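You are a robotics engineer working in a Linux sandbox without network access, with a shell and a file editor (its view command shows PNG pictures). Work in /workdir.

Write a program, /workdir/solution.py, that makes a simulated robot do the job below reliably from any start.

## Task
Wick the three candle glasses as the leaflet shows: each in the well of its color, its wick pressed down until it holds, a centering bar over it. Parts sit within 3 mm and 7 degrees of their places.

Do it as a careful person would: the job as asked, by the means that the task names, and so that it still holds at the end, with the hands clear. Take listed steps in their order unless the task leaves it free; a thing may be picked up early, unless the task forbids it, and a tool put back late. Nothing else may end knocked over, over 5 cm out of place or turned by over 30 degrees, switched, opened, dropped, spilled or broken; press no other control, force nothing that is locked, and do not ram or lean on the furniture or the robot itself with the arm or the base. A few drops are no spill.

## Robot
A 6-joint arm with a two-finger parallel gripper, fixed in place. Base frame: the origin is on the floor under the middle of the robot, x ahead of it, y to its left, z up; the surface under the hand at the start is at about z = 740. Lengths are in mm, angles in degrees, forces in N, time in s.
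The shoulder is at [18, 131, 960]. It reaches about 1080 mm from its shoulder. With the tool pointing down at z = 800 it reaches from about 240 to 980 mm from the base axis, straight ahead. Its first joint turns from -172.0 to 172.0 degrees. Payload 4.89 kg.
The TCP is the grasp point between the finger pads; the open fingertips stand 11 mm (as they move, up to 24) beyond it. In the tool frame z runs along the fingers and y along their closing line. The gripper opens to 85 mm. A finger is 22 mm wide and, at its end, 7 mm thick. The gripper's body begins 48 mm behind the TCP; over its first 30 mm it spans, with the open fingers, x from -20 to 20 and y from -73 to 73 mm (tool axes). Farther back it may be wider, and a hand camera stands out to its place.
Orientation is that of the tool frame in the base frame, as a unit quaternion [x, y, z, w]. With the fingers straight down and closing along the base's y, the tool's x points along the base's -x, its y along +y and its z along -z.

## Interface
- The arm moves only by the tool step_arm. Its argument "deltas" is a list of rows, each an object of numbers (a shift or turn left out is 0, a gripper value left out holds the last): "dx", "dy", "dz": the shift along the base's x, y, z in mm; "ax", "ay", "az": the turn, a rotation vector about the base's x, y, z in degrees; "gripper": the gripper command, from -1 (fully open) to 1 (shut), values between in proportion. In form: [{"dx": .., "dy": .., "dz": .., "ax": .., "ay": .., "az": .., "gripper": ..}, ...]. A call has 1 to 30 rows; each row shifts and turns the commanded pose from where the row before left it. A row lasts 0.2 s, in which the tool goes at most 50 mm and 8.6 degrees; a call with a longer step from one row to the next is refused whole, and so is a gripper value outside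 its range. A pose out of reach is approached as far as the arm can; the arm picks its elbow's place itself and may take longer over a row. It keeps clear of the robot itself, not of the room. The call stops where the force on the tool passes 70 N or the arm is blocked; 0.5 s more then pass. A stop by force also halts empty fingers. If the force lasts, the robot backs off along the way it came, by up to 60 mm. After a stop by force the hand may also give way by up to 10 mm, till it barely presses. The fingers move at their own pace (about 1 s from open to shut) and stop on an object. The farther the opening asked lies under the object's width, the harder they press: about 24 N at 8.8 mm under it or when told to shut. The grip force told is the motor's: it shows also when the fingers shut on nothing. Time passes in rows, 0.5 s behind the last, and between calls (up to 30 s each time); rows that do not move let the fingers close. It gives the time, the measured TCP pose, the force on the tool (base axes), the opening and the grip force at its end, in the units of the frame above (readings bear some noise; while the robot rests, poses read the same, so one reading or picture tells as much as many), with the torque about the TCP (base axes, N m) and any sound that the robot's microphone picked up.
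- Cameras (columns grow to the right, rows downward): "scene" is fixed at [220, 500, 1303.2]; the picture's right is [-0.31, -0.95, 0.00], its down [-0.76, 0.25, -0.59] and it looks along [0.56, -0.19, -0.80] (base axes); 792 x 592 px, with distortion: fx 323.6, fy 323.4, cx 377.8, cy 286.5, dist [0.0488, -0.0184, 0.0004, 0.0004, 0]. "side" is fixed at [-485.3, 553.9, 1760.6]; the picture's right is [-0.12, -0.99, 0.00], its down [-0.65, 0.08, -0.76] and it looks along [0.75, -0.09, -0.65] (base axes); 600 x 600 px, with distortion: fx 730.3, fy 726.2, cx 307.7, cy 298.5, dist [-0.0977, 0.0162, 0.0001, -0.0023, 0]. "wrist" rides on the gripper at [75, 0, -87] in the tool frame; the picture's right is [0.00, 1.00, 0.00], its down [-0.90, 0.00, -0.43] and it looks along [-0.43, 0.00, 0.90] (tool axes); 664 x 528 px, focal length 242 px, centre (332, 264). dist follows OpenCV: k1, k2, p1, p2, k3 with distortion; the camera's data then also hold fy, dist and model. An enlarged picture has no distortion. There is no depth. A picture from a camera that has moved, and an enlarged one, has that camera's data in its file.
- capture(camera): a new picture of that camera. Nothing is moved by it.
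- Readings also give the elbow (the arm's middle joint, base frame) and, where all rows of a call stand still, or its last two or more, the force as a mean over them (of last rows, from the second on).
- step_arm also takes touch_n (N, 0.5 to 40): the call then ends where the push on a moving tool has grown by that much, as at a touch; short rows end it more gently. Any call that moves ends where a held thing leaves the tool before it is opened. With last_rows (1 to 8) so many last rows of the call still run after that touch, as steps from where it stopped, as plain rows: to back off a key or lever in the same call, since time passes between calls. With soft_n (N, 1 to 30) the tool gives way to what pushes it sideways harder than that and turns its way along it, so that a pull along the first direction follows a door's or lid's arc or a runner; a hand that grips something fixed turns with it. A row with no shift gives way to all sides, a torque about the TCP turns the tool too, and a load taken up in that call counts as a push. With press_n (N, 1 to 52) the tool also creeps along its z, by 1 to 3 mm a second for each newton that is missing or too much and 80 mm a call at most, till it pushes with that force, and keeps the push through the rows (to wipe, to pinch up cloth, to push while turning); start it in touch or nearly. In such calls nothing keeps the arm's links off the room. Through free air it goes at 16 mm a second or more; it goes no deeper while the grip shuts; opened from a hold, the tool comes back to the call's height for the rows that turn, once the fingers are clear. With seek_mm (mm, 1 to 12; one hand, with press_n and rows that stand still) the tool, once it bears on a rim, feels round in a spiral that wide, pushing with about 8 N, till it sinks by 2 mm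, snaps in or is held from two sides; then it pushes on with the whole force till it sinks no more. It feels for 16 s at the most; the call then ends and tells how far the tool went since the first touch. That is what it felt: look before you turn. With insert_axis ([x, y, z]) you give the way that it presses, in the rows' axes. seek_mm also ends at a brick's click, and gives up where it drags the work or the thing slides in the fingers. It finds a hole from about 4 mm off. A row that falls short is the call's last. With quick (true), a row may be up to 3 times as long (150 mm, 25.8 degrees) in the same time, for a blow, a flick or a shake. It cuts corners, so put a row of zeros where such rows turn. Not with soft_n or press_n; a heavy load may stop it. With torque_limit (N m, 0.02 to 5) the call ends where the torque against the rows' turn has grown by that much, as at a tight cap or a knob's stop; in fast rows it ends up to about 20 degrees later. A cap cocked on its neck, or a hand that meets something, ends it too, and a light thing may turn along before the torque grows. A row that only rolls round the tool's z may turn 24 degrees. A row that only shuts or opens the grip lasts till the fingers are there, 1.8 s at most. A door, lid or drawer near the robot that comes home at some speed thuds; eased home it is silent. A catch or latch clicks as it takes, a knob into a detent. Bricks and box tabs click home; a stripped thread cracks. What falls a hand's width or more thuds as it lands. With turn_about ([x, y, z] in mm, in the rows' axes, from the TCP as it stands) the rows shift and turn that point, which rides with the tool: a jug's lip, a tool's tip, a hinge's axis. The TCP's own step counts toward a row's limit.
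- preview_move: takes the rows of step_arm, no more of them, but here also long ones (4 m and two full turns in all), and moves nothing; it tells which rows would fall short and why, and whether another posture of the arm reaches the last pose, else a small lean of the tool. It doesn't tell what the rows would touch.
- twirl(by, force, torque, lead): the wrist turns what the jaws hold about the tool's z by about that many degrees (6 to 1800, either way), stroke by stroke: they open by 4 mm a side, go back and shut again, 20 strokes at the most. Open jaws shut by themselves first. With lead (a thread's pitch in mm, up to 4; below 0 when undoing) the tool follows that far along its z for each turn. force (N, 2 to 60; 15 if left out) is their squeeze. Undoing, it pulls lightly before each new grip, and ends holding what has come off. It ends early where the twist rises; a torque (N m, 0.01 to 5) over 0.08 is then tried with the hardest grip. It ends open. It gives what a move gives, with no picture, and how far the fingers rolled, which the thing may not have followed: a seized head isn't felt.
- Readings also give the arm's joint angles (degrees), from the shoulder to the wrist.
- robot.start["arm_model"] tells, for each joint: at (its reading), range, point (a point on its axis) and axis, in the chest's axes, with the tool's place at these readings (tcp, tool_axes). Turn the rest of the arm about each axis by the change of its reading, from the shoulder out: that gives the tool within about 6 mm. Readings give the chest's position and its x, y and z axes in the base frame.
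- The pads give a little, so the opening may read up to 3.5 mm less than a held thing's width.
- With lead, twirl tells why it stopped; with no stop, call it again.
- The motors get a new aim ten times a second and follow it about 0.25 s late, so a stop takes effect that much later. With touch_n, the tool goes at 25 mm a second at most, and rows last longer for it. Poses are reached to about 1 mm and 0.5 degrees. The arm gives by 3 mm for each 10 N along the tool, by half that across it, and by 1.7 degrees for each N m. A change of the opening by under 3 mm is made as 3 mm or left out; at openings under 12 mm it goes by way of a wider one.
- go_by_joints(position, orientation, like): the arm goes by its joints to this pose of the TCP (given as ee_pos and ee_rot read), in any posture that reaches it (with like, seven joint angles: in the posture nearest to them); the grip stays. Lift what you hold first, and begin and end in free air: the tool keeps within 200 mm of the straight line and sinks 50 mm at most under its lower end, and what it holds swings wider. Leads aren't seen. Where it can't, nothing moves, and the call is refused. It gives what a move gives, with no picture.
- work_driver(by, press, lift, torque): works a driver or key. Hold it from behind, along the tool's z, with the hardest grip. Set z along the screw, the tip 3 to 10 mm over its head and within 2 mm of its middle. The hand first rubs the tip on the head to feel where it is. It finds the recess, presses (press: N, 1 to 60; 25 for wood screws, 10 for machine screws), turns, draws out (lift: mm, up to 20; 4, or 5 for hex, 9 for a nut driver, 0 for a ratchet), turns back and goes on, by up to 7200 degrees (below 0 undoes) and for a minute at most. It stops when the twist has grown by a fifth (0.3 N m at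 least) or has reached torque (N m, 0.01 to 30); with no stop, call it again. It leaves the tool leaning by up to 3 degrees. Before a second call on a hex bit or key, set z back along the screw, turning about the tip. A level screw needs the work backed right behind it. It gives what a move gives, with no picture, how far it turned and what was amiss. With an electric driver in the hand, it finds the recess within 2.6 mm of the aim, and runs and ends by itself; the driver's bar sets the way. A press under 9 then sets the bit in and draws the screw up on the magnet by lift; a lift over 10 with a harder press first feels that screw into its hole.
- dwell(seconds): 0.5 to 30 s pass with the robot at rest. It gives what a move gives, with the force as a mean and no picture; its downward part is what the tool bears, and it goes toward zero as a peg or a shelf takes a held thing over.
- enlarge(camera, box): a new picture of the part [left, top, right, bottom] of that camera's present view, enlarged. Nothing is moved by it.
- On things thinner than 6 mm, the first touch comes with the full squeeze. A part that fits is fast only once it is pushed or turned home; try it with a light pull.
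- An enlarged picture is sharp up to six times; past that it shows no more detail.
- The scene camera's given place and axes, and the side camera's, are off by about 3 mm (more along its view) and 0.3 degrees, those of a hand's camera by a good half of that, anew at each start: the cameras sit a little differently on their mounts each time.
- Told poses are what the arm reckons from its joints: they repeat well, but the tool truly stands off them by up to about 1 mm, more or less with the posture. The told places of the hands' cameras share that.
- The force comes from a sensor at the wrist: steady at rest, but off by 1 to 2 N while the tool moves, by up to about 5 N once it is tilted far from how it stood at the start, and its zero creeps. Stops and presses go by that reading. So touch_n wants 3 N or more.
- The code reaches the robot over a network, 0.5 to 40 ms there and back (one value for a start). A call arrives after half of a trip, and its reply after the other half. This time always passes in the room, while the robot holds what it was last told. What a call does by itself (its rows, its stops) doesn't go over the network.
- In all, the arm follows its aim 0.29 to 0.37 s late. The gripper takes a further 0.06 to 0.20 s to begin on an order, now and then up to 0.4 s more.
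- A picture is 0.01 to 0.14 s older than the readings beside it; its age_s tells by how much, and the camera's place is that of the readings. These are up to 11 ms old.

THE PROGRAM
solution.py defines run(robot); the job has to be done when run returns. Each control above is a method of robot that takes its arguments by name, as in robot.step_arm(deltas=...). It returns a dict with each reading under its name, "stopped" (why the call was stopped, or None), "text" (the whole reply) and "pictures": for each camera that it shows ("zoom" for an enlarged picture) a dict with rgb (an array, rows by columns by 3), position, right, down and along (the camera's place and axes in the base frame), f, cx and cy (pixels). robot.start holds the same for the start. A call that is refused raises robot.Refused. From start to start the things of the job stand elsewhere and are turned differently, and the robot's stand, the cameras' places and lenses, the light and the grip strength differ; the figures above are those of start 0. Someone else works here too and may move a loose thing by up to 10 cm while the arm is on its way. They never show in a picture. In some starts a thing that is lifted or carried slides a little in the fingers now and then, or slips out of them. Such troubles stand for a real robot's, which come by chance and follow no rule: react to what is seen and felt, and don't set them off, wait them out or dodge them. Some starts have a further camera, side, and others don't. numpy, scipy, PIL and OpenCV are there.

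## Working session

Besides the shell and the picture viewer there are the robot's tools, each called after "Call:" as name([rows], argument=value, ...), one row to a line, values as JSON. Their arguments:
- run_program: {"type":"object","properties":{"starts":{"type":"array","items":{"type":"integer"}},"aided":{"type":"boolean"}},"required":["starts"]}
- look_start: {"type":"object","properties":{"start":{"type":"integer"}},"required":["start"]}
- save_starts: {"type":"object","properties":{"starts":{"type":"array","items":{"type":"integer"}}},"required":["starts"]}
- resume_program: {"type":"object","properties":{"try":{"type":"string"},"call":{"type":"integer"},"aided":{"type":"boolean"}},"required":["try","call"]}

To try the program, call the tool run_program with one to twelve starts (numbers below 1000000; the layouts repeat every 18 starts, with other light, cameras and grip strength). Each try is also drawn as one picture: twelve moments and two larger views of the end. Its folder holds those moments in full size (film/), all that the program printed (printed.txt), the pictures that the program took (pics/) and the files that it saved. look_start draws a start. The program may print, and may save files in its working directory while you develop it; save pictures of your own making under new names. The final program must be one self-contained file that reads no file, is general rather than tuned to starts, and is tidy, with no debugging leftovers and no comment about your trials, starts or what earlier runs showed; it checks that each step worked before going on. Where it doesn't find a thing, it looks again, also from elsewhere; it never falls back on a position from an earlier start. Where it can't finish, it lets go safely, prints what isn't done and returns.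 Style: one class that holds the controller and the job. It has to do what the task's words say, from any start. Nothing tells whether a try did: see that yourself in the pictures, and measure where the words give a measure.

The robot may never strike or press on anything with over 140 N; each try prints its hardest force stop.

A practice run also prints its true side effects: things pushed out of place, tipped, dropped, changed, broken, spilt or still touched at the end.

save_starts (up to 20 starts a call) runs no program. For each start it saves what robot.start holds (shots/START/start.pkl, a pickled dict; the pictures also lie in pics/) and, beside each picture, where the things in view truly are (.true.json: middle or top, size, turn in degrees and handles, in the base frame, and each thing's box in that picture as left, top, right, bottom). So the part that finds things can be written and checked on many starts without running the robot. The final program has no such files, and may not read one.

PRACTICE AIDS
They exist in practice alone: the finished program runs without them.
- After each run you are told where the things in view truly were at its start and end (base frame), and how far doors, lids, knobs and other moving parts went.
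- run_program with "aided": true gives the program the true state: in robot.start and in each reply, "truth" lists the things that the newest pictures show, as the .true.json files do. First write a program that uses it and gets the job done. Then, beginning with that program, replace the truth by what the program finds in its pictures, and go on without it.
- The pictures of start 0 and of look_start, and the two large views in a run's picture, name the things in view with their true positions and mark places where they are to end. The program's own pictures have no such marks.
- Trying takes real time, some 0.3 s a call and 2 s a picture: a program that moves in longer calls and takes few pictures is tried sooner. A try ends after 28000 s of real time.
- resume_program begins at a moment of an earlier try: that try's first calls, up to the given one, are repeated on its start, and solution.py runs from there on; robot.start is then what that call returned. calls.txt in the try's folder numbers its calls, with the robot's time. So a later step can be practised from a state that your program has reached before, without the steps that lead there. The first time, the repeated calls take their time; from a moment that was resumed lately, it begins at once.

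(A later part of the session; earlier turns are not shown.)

View /workdir/m.png

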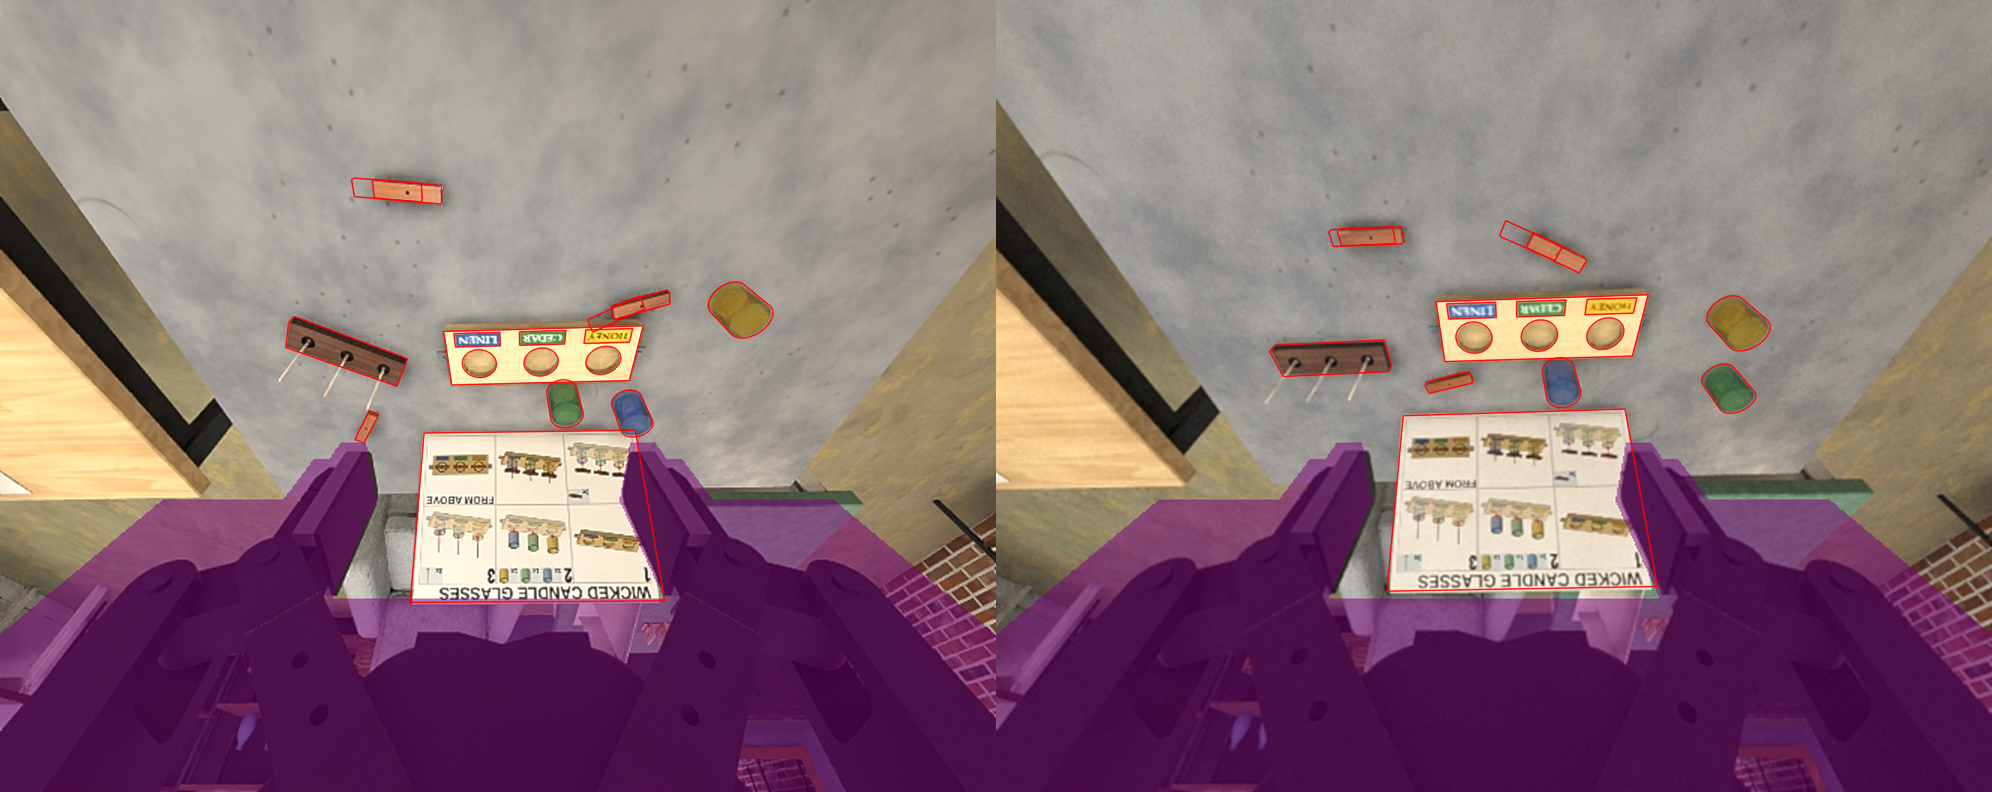

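```bash
cd /workdir && wc -l src/*.py dev/*.py && cat mk.sh && cat src/p0_head.py src/p1_job.py
```

```text
   40 src/p0_head.py
  243 src/p1_job.py
   83 src/p2_geom.py
  265 src/p3_see.py
  231 src/p4_move.py
   12 src/p5_boxes.py
    4 src/p9_tail.py
   51 dev/debug.py
   22 dev/e1.py
    9 dev/e2.py
   28 dev/e3.py
   27 dev/e4.py
    8 dev/e5.py
   46 dev/lib.py
   22 dev/offline.py
   17 dev/showfit.py
   24 dev/util.py
 1132 total
#!/bin/sh
cd /workdir; cat src/p*.py > solution.py; [ "$1" = final ] || cat dev/debug.py >> solution.py; python3 -m py_compile solution.py
"""Wick three candle glasses: glasses into their wells, wicks pressed home, centering bars on top.

Everything is found with the hand camera, which is first calibrated on the tray. Poses are 4 x 4
matrices in the base frame (mm). A thing's origin is the middle of its foot, with z along its
upright axis and x along its length.
"""
from types import SimpleNamespace

import cv2
import numpy as np
from scipy.optimize import least_squares
from scipy.spatial.transform import Rotation


class CandleWicker:
    """The arm's controller, its eyes and the job."""

    # Hue of each glass and of its label, in degrees, with the table's grey as white.
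    HUES = {"yellow": 51, "green": 128, "blue": -143}

    # Sizes of the parts.
    TRAY = (-150, 150, -62, 42, 22)  # x from, x to, y from, y to, height; wells lie on y = 0
    WELL_X, WELL_RADIUS, WELL_FLOOR = (-100, 0, 100), 27.6, 8
    LABEL = (-35, 35, -58, -34)
    GLASS_RADIUS, GLASS_HEIGHT, GLASS_FLOOR = 27, 66, 6
    STAND = (-90, 90, -25, 25, 18)
    SOCKET_X, SOCKET_RADIUS, SOCKET_FLOOR = (-60, 0, 60), 10.8, 6
    WICK_LENGTH, WICK_WIDTH, TAB_RADIUS = 111, 3, 10
    BAR = (-40, 40, -9, 9, 14)
    BAR_STEP, BAR_HOLE = 4, 2.3
    LEAFLET_HALF, LEAFLET_BACK, LEAFLET_HEIGHT = 210, 125, 268

    # The hand.
    FULL_OPENING = 85
    TOOL_DOWN = np.diag([-1.0, 1.0, -1.0])
    CAMERA_PLACE = np.array([75.0, 0.0, -87.0])
    HAND_BOXES = np.array([[(-40, 0, -150), (40, 62, -72)],  # gripper body (tool frame, y > 0)
                           [(30, 0, -130), (108, 25, -72)],  # camera
                           [(-48, 0, -240), (48, 48, -140)]], float)  # flange

    def __init__(self, robot):
        self.robot = robot
        self.heard = []
        self.note(robot.start)
        self.aim = self.tool.copy()
        self.read_arm(robot.start)
        self.table = 740.0
        self.mount = np.eye(4)
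        self.things = []
        self.held = None
        self.rejected = []
        first = self.make_view(robot.start["pictures"]["wrist"])
        self.told_mount = np.linalg.inv(self.tool) @ first.told
        self.lens = first.lens
        self.picture_size = np.array(first.rgb.shape[1::-1])
        self.take_white(first)

    # ------------------------------------------------------------------ the job

    def run(self):
        self.find_fixtures()
        self.calibrate()
        self.survey()
        for colour in self.wells:
            self.set_glass(colour)
        for colour in self.wells:
            self.set_wick(colour)
        for colour in self.wells:
            self.set_bar(colour)
        self.travel(self.viewpoint(self.tray.pose[:3, 3], 330))

    def seat(self, colour, height):
        return self.raised(self.wells[colour], height)

    def set_glass(self, colour):
        glass = self.fetch(colour)
        seat = self.seat(colour, 0)
        goal = self.carry(glass, seat, self.TRAY[4] - self.WELL_FLOOR + 8)
        push = self.push_down(goal, 2.5, 4, 18)
        self.release(seat)

    def set_wick(self, colour):
        wick = self.fetch("wick")
        seat = self.seat(colour, self.GLASS_FLOOR)
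        goal = self.carry(wick, seat, self.GLASS_HEIGHT + 5)
        self.move(self.raised(goal, 8))
        self.heard.clear()
        self.move(self.raised(goal, -3), touch_n=3)
        self.push_down(self.raised(goal, -6), 1.5, 30, 30, sound="snap")
        self.release(seat)

    def set_bar(self, colour):
        bar = self.fetch("bar")
        seat = self.seat(colour, self.GLASS_HEIGHT - self.BAR_STEP)
        goal = self.carry(bar, seat, self.GLASS_FLOOR + self.WICK_LENGTH - self.GLASS_HEIGHT + 12)
        self.move(self.raised(goal, 6), touch_n=4)
        self.push_down(goal, 1.5, 3, 8)
        self.release(seat)

    # ------------------------------------------------------------------ handling

    def fetch(self, kind):
        for _ in range(5):
            thing = self.locate(kind)
            grasp = self.plan_grasp(thing)
            self.travel(self.raised(grasp.tool, grasp.hover), grasp.opening)
            before = thing.pose
            if not self.measure(thing) or self.distance(before, thing.pose) > 4:
                continue
            grasp.tool = self.shifted_with(grasp.tool, before, thing)
            self.move(self.raised(grasp.tool, grasp.hover - 12))
            if not self.move(grasp.tool, touch_n=6):
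                self.move(self.raised(grasp.tool, grasp.hover))
                continue
            self.settle(grasp.tool)
            self.grip(0)
            if abs(self.opening - grasp.width) > 3:
                self.grip(grasp.opening)
                self.move(self.raised(grasp.tool, grasp.hover))
                continue
            thing.hold = np.linalg.inv(self.tool) @ thing.pose
            thing.hold[1, 3] = 0
            self.things = [other for other in self.things if other is not thing]
            self.held = thing
            self.move(self.raised(grasp.tool, 25))
            self.check_hold()
            return thing
        raise RuntimeError(f"could not pick up the {kind}")

    def shifted_with(self, tool, before, thing):
        if thing.kind == "bar":
            return thing.pose @ np.linalg.inv(before) @ tool
        return self.pose(thing.pose[:3, 3] - before[:3, 3]) @ tool

    def check_hold(self):
        thing = self.held
        view = self.zoom(self.apply(self.tool @ thing.hold, self.surface(thing.kind)))
        if thing.kind == "wick":
            return
        pose, share = self.fit_in_hand(view, thing)
        thing.hold = np.linalg.inv(self.tool) @ pose

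    def carry(self, thing, seat, hover):
        goal = self.plan_placing(thing, seat, hover)
        self.travel(self.raised(goal, hover))
        before = goal @ thing.hold
        self.check_hold()
        now = self.tool @ thing.hold
        axis = np.cross(now[:3, 2], (0, 0, 1))
        goal = self.pose(turn=np.degrees(axis)) @ self.tool
        if thing.kind == "bar":
            twist = self.wrap(2 * (self.heading(seat[:, 0]) - self.heading(now[:, 0]))) / 2
            goal = self.pose(turn=(0, 0, twist)) @ goal
        goal[:3, 3] += seat[:3, 3] - (goal @ thing.hold)[:3, 3]
        self.settle(self.raised(goal, hover - 3))
        return goal

    def release(self, seat):
        thing, self.held = self.held, None
        self.move(self.tool.copy())
        self.grip(self.opening + 14)
        thing.pose, thing.loose = seat, False
        self.things.append(thing)
        self.move(self.raised(self.tool, 75 if thing.kind == "bar" else 50))

    # ------------------------------------------------------------------ where things are

    def all_of(self, kind):
        return [thing for thing in self.things if thing.kind == kind]

    def add(self, kind, pose, loose=True):
        self.things.append(SimpleNamespace(kind=kind, pose=pose, loose=loose, hold=None))
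        return self.things[-1]

    def overview(self, azimuth, radius=540):
        """A view over the table from high up, in this direction from the arm's base."""
        toward = np.array([np.cos(np.radians(azimuth)), np.sin(np.radians(azimuth))])
        self.travel(self.tool_pose((*(self.base + radius * toward), self.table + 440), azimuth, 12),
                    self.FULL_OPENING)
        return self.capture()

    def find_fixtures(self):
        start = self.heading(self.tool[:2, 3] - self.base)
        self.move(self.raised(self.tool, max(self.table + 400 - self.tool[2, 3], 0)))
        for turn in (0, 35, -35, 70, -70):
            view = self.overview(start + turn)
            for pose in self.search([view], "tray", self.tool[:2, 3], 650):
                pose, share = self.fit_on_table([view], "tray", pose, (12, 8, 5, 3, 2))
                if share > 0.4:
                    self.tray = self.add("tray", pose, loose=False)
                    self.middle = self.heading(pose[:2, 3] - self.base)
                    self.survey()
                    return
        raise RuntimeError("the tray was not found")

    def survey(self, spread=26, radius=540):
        views = [self.overview(self.middle + turn, radius) for turn in (-spread, 0, spread)]
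        centre = self.tray.pose[:3, 3]
        for pose in self.search(views, "leaflet", centre, 600):
            pose, share = self.fit_on_table(views, "leaflet", pose, (16, 10, 6, 3))
            if share > 0.25:
                self.things = [thing for thing in self.things if thing.kind != "leaflet"]
                self.add("leaflet", pose, loose=False)
        self.update(views, centre, 650)

    def update(self, views, centre, radius):
        for kind in ("stand", *self.HUES, "bar"):
            known = self.all_of(kind)
            if kind != "bar" and any(not thing.loose for thing in known):
                continue
            for pose in self.search(views, kind, centre, radius, 3 if kind == "bar" else 1):
                pose, share = self.fit_on_table(views, kind, pose, (10, 6, 3, 2))
                if share < 0.4:
                    continue
                same = [t for t in known if kind != "bar" or self.distance(t.pose, pose) < 20]
                if same:
                    same[0].pose = pose
                else:
                    self.add(kind, pose)

    def calibrate(self):
        """Find the camera's true mounting, and the wells, from views of the tray from several sides."""
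        top = self.apply(self.tray.pose, self.rectangle(*self.TRAY))
        middle = self.apply(self.tray.pose, (0, -10, self.TRAY[4]))
        across = self.heading(self.tray.pose[:, 1])
        views = []
        for turn, lean in ((0, 25), (75, 0), (0, 0), (-75, 0), (-160, -15)):
            self.travel(self.viewpoint(middle, 270, across + turn, lean))
            views.append(self.zoom(top))

        def vary(start, values):
            self.mount = self.pose(values[4:7], values[7:])
            return start @ self.pose(values[:3], (0, 0, values[3]))

        spreads = (10, 10, 3, 10, 3, 3, 5, 0.3, 0.3, 0.3)
        pose, share = self.fit(views, "tray", self.tray.pose, vary, spreads, (8, 5, 3, 1.5, 1, 1))
        if share < 0.6:
            raise RuntimeError("the tray could not be measured")
        self.tray.pose, self.table = pose, pose[2, 3]
        self.wells = {}
        x0, x1, y0, y1 = self.LABEL
        patch = np.mgrid[x0 + 3:x1 - 2:2, y0 + 2:y1 - 1:2, self.TRAY[4]:self.TRAY[4] + 1]
        for x in self.WELL_X:
            label = self.apply(pose, patch.reshape(3, -1).T + (x, 0, 0))
            colour = max(self.HUES, key=lambda name: sum(
                self.sample(self.colours(view)[name], self.project(view, label)).mean()
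                for view in views))
            self.wells[colour] = pose @ self.pose((x, 0, self.WELL_FLOOR))
        if len(self.wells) < len(self.WELL_X):
            raise RuntimeError("the labels of the wells could not be told apart")

    def locate(self, kind):
        source = "stand" if kind == "wick" else kind
        for attempt in range(3):
            loose = [thing for thing in self.all_of(source) if thing.loose]
            if not loose:
                self.survey()
                continue
            thing = loose[0]
            self.travel(self.viewpoint(thing.pose[:3, 3], 300), self.FULL_OPENING)
            self.update([self.capture()], thing.pose[:3, 3], 330)
            if kind == "wick":
                placed = [w for w in self.all_of("wick") if not w.loose]
                self.things = [t for t in self.things if t.kind != "wick" or not t.loose]
                wicks = [self.add("wick", thing.pose @ self.pose((x, 0, self.SOCKET_FLOOR)))
                         for x in self.SOCKET_X]
                wicks.sort(key=lambda w: self.distance(w.pose, self.tray.pose))
                for w in wicks[:len(placed)]:
                    self.things = [t for t in self.things if t is not w]
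                return wicks[len(placed)]
            return thing
        raise RuntimeError(f"no {kind} was found")

    def measure(self, thing):
        target = self.all_of("stand")[0] if thing.kind == "wick" else thing
        view = self.zoom(self.apply(target.pose, self.corners(target.kind)))
        pose, share = self.fit_on_table([view], target.kind, target.pose, (6, 3, 1.5, 1))
        if share < 0.5:
            return False
        thing.pose = pose @ np.linalg.inv(target.pose) @ thing.pose
        target.pose = pose
        return True
```

```bash
cd /workdir && cat src/p2_geom.py src/p3_see.py
```

```text
    # ------------------------------------------------------------------ geometry

    @staticmethod
    def pose(position=(0, 0, 0), turn=(0, 0, 0)):
        """A pose from a position and a rotation (a matrix, or a rotation vector in degrees)."""
        pose = np.eye(4)
        is_matrix = np.ndim(turn) == 2
        pose[:3, :3] = turn if is_matrix else Rotation.from_rotvec(turn, degrees=True).as_matrix()
        pose[:3, 3] = position
        return pose

    @staticmethod
    def apply(pose, points):
        return np.asarray(points, float) @ pose[:3, :3].T + pose[:3, 3]

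    @staticmethod
    def turn_between(start, end):
        """Rotation vector (base axes, degrees) that takes one pose's axes to another's."""
        return Rotation.from_matrix(end[:3, :3] @ start[:3, :3].T).as_rotvec(degrees=True)

    @staticmethod
    def heading(vector):
        return np.degrees(np.arctan2(vector[1], vector[0]))

    @staticmethod
    def wrap(angle):
        return (angle + 180) % 360 - 180

    @staticmethod
    def distance(a, b):
        return np.linalg.norm(a[:3, 3] - b[:3, 3])

    def raised(self, pose, height):
        return self.pose((0, 0, height)) @ pose

    def tool_pose(self, position, yaw, lean=0.0, roll=0.0):
        """Fingers down, the camera looking toward yaw; lean tips the fingers that way."""
        tilt = Rotation.from_euler("ZYX", [yaw, -lean, roll], degrees=True).as_matrix()
        return self.pose(position, tilt @ self.TOOL_DOWN)

    @staticmethod
    def circle(radius, z, x=0.0, corners=48):
        angle = np.linspace(0, 2 * np.pi, corners, endpoint=False)
        return np.c_[x + radius * np.cos(angle), radius * np.sin(angle), np.full(corners, z)]

    @staticmethod
    def rectangle(x0, x1, y0, y1, z):
        return np.array([[x0, y0, z], [x1, y0, z], [x1, y1, z], [x0, y1, z]], float)

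    def corners(self, kind):
        """Points, in the thing's own frame, whose convex hull is its outline."""
        if kind in self.HUES:
            rings = ((self.GLASS_RADIUS - 2, 0), (self.GLASS_RADIUS, 2),
                     (self.GLASS_RADIUS, self.GLASS_HEIGHT))
            return np.vstack([self.circle(radius, z) for radius, z in rings])
        if kind == "wick":
            return self.circle(self.TAB_RADIUS, 1, corners=24)
        if kind == "leaflet":
            half, back, top = self.LEAFLET_HALF, self.LEAFLET_BACK, self.LEAFLET_HEIGHT
            return np.array([[-half, 0, 0], [half, 0, 0], [half, back, top], [-half, back, top]])
        *sides, top = {"tray": self.TRAY, "stand": self.STAND, "bar": self.BAR}[kind]
        foot = self.BAR_STEP if kind == "bar" else 0
        return np.vstack([self.rectangle(*sides, foot), self.rectangle(*sides, top)])

    def surface(self, kind):
        """Points spread over the thing, in its own frame, to keep the hand clear of."""
        if kind in self.HUES:
            levels = np.linspace(0, self.GLASS_HEIGHT, 9)
            return np.vstack([self.circle(self.GLASS_RADIUS, z, corners=32) for z in levels])
        if kind == "wick":
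            stem = np.linspace((0, 0, 0), (0, 0, self.WICK_LENGTH), 24)
            return np.vstack([stem, self.corners(kind)])
        if kind == "leaflet":
            half, back, top = self.LEAFLET_HALF, self.LEAFLET_BACK, self.LEAFLET_HEIGHT
            x, s = (a.ravel() for a in np.meshgrid(np.linspace(-half, half, 36),
                                                   np.linspace(-1, 1, 51)))
            return np.c_[x, back * (1 + s), top * (1 - abs(s))]
        x0, x1, y0, y1, top = {"tray": self.TRAY, "stand": self.STAND, "bar": self.BAR}[kind]
        x, y, z = np.meshgrid(np.linspace(x0, x1, int(x1 - x0) // 5 + 1),
                              np.linspace(y0, y1, int(y1 - y0) // 5 + 1), (top / 2, top))
        shell = (z == top) | np.isin(x, (x0, x1)) | np.isin(y, (y0, y1))
        return np.c_[x[shell], y[shell], z[shell]]

    # ------------------------------------------------------------------ pictures

    def make_view(self, picture):
        """A picture of the hand camera with its told pose and a mask that leaves out the hand."""
        axes = np.c_[picture["right"], picture["down"], picture["along"]]
        view = SimpleNamespace(
            rgb=picture["rgb"].astype(np.float32) + 4, colours=None,
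            told=self.pose(picture["position"], Rotation.from_matrix(axes).as_matrix()),
            lens=np.array([[picture["f"], 0, picture["cx"] - 0.5],
                           [0, picture["f"], picture["cy"] - 0.5], [0, 0, 1]]))
        view.free = np.ones(view.rgb.shape[:2], np.float32)
        for low, high in self.finger_boxes(self.opening):
            for side in (1, -1):
                box = np.array(np.meshgrid(*zip(low, high))).reshape(3, -1).T * (1, side, 1)
                self.blank(view, view.free, self.apply(self.tool, box))
        return view

    def camera(self, view):
        return view.told @ self.mount

    def project(self, view, points):
        local = self.apply(np.linalg.inv(self.camera(view)), points)
        return (local @ view.lens.T)[..., :2] / np.maximum(local[..., 2:], 10)

    def blank(self, view, mask, points):
        """Zero the mask where the convex hull of the points shows."""
        pixels = np.clip(self.project(view, points), -2e4, 2e4).round().astype(np.int32)
        cv2.fillConvexPoly(mask, cv2.convexHull(pixels), 0)

    @staticmethod
    def sample(image, pixels):
        pixels = np.asarray(pixels, np.float32)
        grid = pixels.reshape(-1, pixels.shape[-2], 2)
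        values = cv2.remap(image, grid[..., 0], grid[..., 1], cv2.INTER_LINEAR)
        return values.reshape(pixels.shape[:-1] + image.shape[2:])

    def capture(self):
        return self.make_view(self.robot.capture(camera="wrist")["pictures"]["wrist"])

    def zoom(self, points, margin=12):
        """An enlarged view of the points, and of margin mm around them."""
        here = SimpleNamespace(told=self.tool @ self.told_mount, lens=self.lens)
        points = np.atleast_2d(points)
        pixels = self.project(here, points)
        extra = margin * self.lens[0, 0] / np.linalg.norm(points.mean(0) - here.told[:3, 3])
        low = np.clip(pixels.min(0) - extra, 0, self.picture_size - 60)
        high = np.clip(pixels.max(0) + extra, low + 60, self.picture_size)
        reply = self.robot.enlarge(camera="wrist", box=[int(edge) for edge in (*low, *high)])
        return self.make_view(reply["pictures"]["zoom"])

    def take_white(self, view):
        """The table under the hand gives the colour that counts as neutral."""
        patch = np.mgrid[-100:150:5, -120:120:5].reshape(2, -1).T + self.tool[:2, 3]
        pixels = self.project(view, np.c_[patch, np.full(len(patch), self.table)])
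        rgb = self.sample(view.rgb, pixels)[self.sample(view.free, pixels) > 0.9]
        self.white = np.median(rgb, 0)

    def colours(self, view):
        """For each kind of surface, an image of how well each pixel matches it (0 to 1)."""
        if view.colours is not None:
            return view.colours

        def ramp(values, start, end):
            return np.clip((values - start) / (end - start), 0, 1).astype(np.float32)

        def near(centre, width):
            return ramp(abs(self.wrap(hue - centre)), 1.5 * width, width)

        balanced = cv2.GaussianBlur(view.rgb, (0, 0), 0.7) / self.white
        r, g, b = np.log(balanced).transpose(2, 0, 1)
        u, v = r - (g + b) / 2, 0.866 * (g - b)
        hue, strength, light = np.degrees(np.arctan2(v, u)), np.hypot(u, v), balanced.mean(2)
        grey = (strength < 0.06) & (view.free > 0) & (light > 0.45)
        if grey.mean() > 0.05:
            light /= np.median(light[grey])
        view.colours = {
            "yellow": near(self.HUES["yellow"], 9) * ramp(strength, 0.3, 0.45),
            "green": near(self.HUES["green"], 36) * ramp(strength, 0.1, 0.17),
            "blue": near(self.HUES["blue"], 24) * ramp(strength, 0.12, 0.22),
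            "bar": near(26, 10) * ramp(strength, 0.35, 0.5) * ramp(light, 0.55, 0.7),
            "stand": near(20, 20) * ramp(strength, 0.12, 0.22) * ramp(light, 0.75, 0.62),
            "tray": near(52, 16) * ramp(strength, 0.1, 0.16) * ramp(light, 0.9, 1.1),
            "leaflet": ramp(strength, 0.2, 0.14) * ramp(light, 1.05, 1.25),
            "table": ramp(strength, 0.14, 0.09) * ramp(light, 0.4, 0.55) * ramp(light, 1.3, 1.15)}
        view.colours["yellow"] *= np.maximum(ramp(light, 1.05, 0.9), ramp(strength, 0.55, 0.7))
        return view.colours

    # ------------------------------------------------------------------ coarse search

    def template(self, kind, yaw, cell):
        """Top-view masks of a thing and of the band around it, and the heights they hold at."""
        boxes = {"tray": self.TRAY, "stand": self.STAND, "bar": self.BAR,
                 "leaflet": (-self.LEAFLET_HALF, self.LEAFLET_HALF, 0, 24, 8)}
        if kind in self.HUES:
            size, heights = self.GLASS_RADIUS, (4, 33, 62)
        else:
            x0, x1, y0, y1, top = boxes[kind]
            size, heights = np.hypot(x1, y1 - y0), (top - 2,)
        span = int((size + 30) / cell)
        north, east = np.mgrid[-span:span + 1, -span:span + 1] * cell
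        cos, sin = np.cos(np.radians(yaw)), np.sin(np.radians(yaw))
        x, y = cos * east + sin * north, cos * north - sin * east
        if kind in self.HUES:
            gap = np.hypot(x, y) - self.GLASS_RADIUS
        else:
            gap = np.maximum.reduce([x0 - x, x - x1, y0 - y, y - y1])
        inside, band = gap < -1, (gap > 4) & (gap < 18)
        if kind == "leaflet":
            band &= y < y1
        if kind == "tray":
            x0, x1, y0, y1 = self.LABEL
            along = np.min([abs(x - middle) for middle in self.WELL_X], 0)
            labels = (along < x1) & (y > y0) & (y < y1)
            inside &= ~labels & (np.hypot(along, y) > self.WELL_RADIUS)
            band |= labels
        return [(mask / mask.sum()).astype(np.float32) for mask in (inside, band)], heights

    def search(self, views, kind, centre, radius, most=1):
        """Poses near centre, best first, where a thing's colour and shape show on the table."""
        cell = 4.0 if kind in ("tray", "leaflet") else 3.0
        cells = int(2 * radius / cell)
        origin = np.asarray(centre[:2]) - radius
        heights = self.template(kind, 0, cell)[1]
        seen, match, table = np.zeros((3, cells, cells), np.float32)
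        for view in views:
            usable = view.free.copy()
            for fixture in ("tray", "leaflet"):
                for thing in self.all_of(fixture) if fixture != kind else ():
                    self.blank(view, usable, self.apply(thing.pose, self.corners(fixture)))
            colours = self.colours(view)
            layers = np.dstack([usable, usable * colours[kind], usable * colours["table"]])
            for height in heights:
                plane = np.array([[cell, 0, origin[0]], [0, cell, origin[1]],
                                  [0, 0, self.table + height], [0, 0, 1]])
                warp = view.lens @ np.linalg.inv(self.camera(view))[:3] @ plane
                flat = cv2.warpPerspective(layers, warp, (cells, cells),
                                           flags=cv2.INTER_LINEAR | cv2.WARP_INVERSE_MAP)
                flat[np.tensordot(warp[2, 1::-1], np.indices((cells, cells)), 1) < -warp[2, 2]] = 0
                for total, layer in zip((seen, match, table), flat.transpose(2, 0, 1)):
                    total += layer / len(heights)
        weight = np.minimum(seen, 1)
        match, table = (layer * weight / np.maximum(seen, 1e-3) for layer in (match, table))

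        def blur(layer, mask):
            return cv2.filter2D(layer, -1, mask, borderType=cv2.BORDER_CONSTANT)

        yaws = {"tray": range(0, 360, 5), "leaflet": range(0, 360, 4),
                "stand": range(0, 180, 6), "bar": range(0, 180, 9)}.get(kind, (0,))
        best, best_yaw = np.zeros((2, cells, cells), np.float32)
        for yaw in yaws:
            (inside, band), _ = self.template(kind, yaw, cell)
            around = np.maximum(blur(weight, band), 0.2)
            score = (blur(match, inside) / np.maximum(blur(weight, inside), 0.6)
                     - blur(match, band) / around)
            score *= np.clip(blur(table, band) / around / 0.3, 0, 1)
            best_yaw[score > best] = yaw
            best = np.maximum(best, score)
        found = []
        best[best < cv2.dilate(best, np.ones((5, 5)))] = 0
        while len(found) < most and best.max() > 0.3:
            row, column = np.unravel_index(best.argmax(), best.shape)
            yaw = float(best_yaw[row, column])
            found.append(self.pose((*(origin + cell * np.array([column, row])), self.table),
                                   (0, 0, yaw)))
            axes = (int(75 / cell), int(18 / cell)) if kind == "bar" else (int(45 / cell),) * 2
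            cv2.ellipse(best, (int(column), int(row)), axes, yaw, 0, 360, 0, -1)
        return found

    # ------------------------------------------------------------------ fitting outlines

    def contrast(self, view, kind):
        """An image in which the thing is brighter than what lies around it."""
        rgb = cv2.GaussianBlur(view.rgb, (0, 0), 0.8) / self.white
        r, g, b = np.log(rgb).transpose(2, 0, 1)
        if kind in ("tray", "leaflet"):
            return rgb.mean(2)
        if kind == "bar":
            return 1.5 * (r - g)
        if kind == "stand":
            return r - 1.5 * g
        darkest = np.minimum.reduce([r, g, b])
        return 0.5 * np.maximum.reduce([r, g, b]) - darkest

    def outlines(self, view, kind, pose):
        """Closed lines on the thing, in its own frame, with its bright side always on one hand."""
        if kind == "tray":
            top = self.TRAY[4]
            label = self.rectangle(*self.LABEL, top + 0.3)
            return ([self.rectangle(*self.TRAY)]
                    + [self.circle(self.WELL_RADIUS, top, x)[::-1] for x in self.WELL_X]
                    + [label[::-1] + (x, 0, 0) for x in self.WELL_X])
        corners = self.corners(kind)
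        pixels = self.project(view, self.apply(pose, corners)).astype(np.float32)
        return [corners[cv2.convexHull(pixels, clockwise=True, returnPoints=False).ravel()]]

    def edges(self, view, image, kind, pose, reach):
        """Points of the outlines, the picture's edges within reach mm of them, and their normals.

        Also gives how many points could be looked at.
        """
        starts, ends = (np.vstack([np.roll(line, shift, 0)
                                   for line in self.outlines(view, kind, pose)])
                        for shift in (0, -1))
        spacing = 8 if kind == "leaflet" else 2.5
        counts = np.maximum(np.linalg.norm(ends - starts, axis=1) // spacing, 1).astype(int)
        share = np.concatenate([(np.arange(n) + 0.5) / n for n in counts])[:, None]
        sides = np.repeat(ends - starts, counts, 0)
        points = np.repeat(starts, counts, 0) + share * sides
        pixels = self.project(view, self.apply(pose, points))
        along = self.project(view, self.apply(pose, points + 0.01 * sides)) - pixels
        along /= np.linalg.norm(along, axis=1, keepdims=True) + 1e-9
        outward = along[:, ::-1] * (-1, 1)
        depth = self.apply(np.linalg.inv(self.camera(view)) @ pose, points)[:, 2]
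        scale = view.lens[0, 0] / np.median(depth)
        width = np.ceil(max(reach * scale, 1.5)) + 1.5
        offsets = np.arange(-width, width + 0.1, 0.5)
        rays = pixels[:, None] + offsets[:, None] * outward[:, None]
        profile = np.mean([self.sample(image, rays + k * along[:, None]) for k in (-1.5, 0, 1.5)], 0)
        drop, offsets = profile[:, :-4] - profile[:, 4:], offsets[2:-2]
        peak = (drop * np.exp(-0.5 * (offsets / width) ** 2)).argmax(1)
        peak = np.clip(peak, 1, len(offsets) - 2)
        a, b, c = (drop[np.arange(len(points)), peak + k] for k in (-1, 0, 1))
        shift = offsets[peak] + np.clip(0.25 * (a - c) / np.minimum(a - 2 * b + c, -1e-6), -1, 1)
        visible = (self.sample(view.free, rays).min(1) > 0.99) & (depth > 20)
        good = visible & (b > 0.035)
        found = pixels + shift[:, None] * outward
        return points[good], found[good], outward[good] / max(scale, 1.5), visible.sum()

    def fit(self, views, kind, pose, vary, spreads, reaches=(8, 5, 3, 1.5, 1)):
        """Lay a thing's outlines on the edges in the views.

        vary(pose, values) gives the pose changed by the free values, which are expected to lie
        within spreads. Returns the pose and the share of its visible outline that lies on edges.
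        """
        images = [self.contrast(view, kind) for view in views]
        values = np.zeros(len(spreads))
        for reach in reaches:
            now = vary(pose, values)
            edges = [self.edges(view, image, kind, now, reach) for view, image in zip(views, images)]
            if sum(len(edge[0]) for edge in edges) < 12:
                return pose, 0.0

            def misses(trial):
                moved = vary(pose, trial)
                parts = [((self.project(view, self.apply(moved, points)) - found) * normals).sum(1)
                         for view, (points, found, normals, _) in zip(views, edges)]
                return np.concatenate(parts + [0.15 * trial / np.asarray(spreads)])

            result = least_squares(misses, values, loss="cauchy", f_scale=0.2 * reach, max_nfev=12)
            values = result.x
        on_edge = (abs(result.fun[:-len(spreads)]) < 0.5).sum()
        return vary(pose, values), on_edge / max(sum(edge[3] for edge in edges), 40)

    def fit_on_table(self, views, kind, pose, reaches=(8, 5, 3, 1.5, 1)):
        def slide(start, values):
            return start @ self.pose((*values[:2], 0), (0, 0, values[2]))
        return self.fit(views, kind, pose, slide, (10, 10, 10), reaches)

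    def fit_in_hand(self, view, thing):
        """The pads fix a held thing sideways; it can still slide and swing between them."""
        def slide(start, values):
            change = self.pose(values[:3], (0, values[3], 0))
            return self.tool @ change @ np.linalg.inv(self.tool) @ start
        return self.fit([view], thing.kind, self.tool @ thing.hold, slide, (5, 0.5, 5, 5))
```

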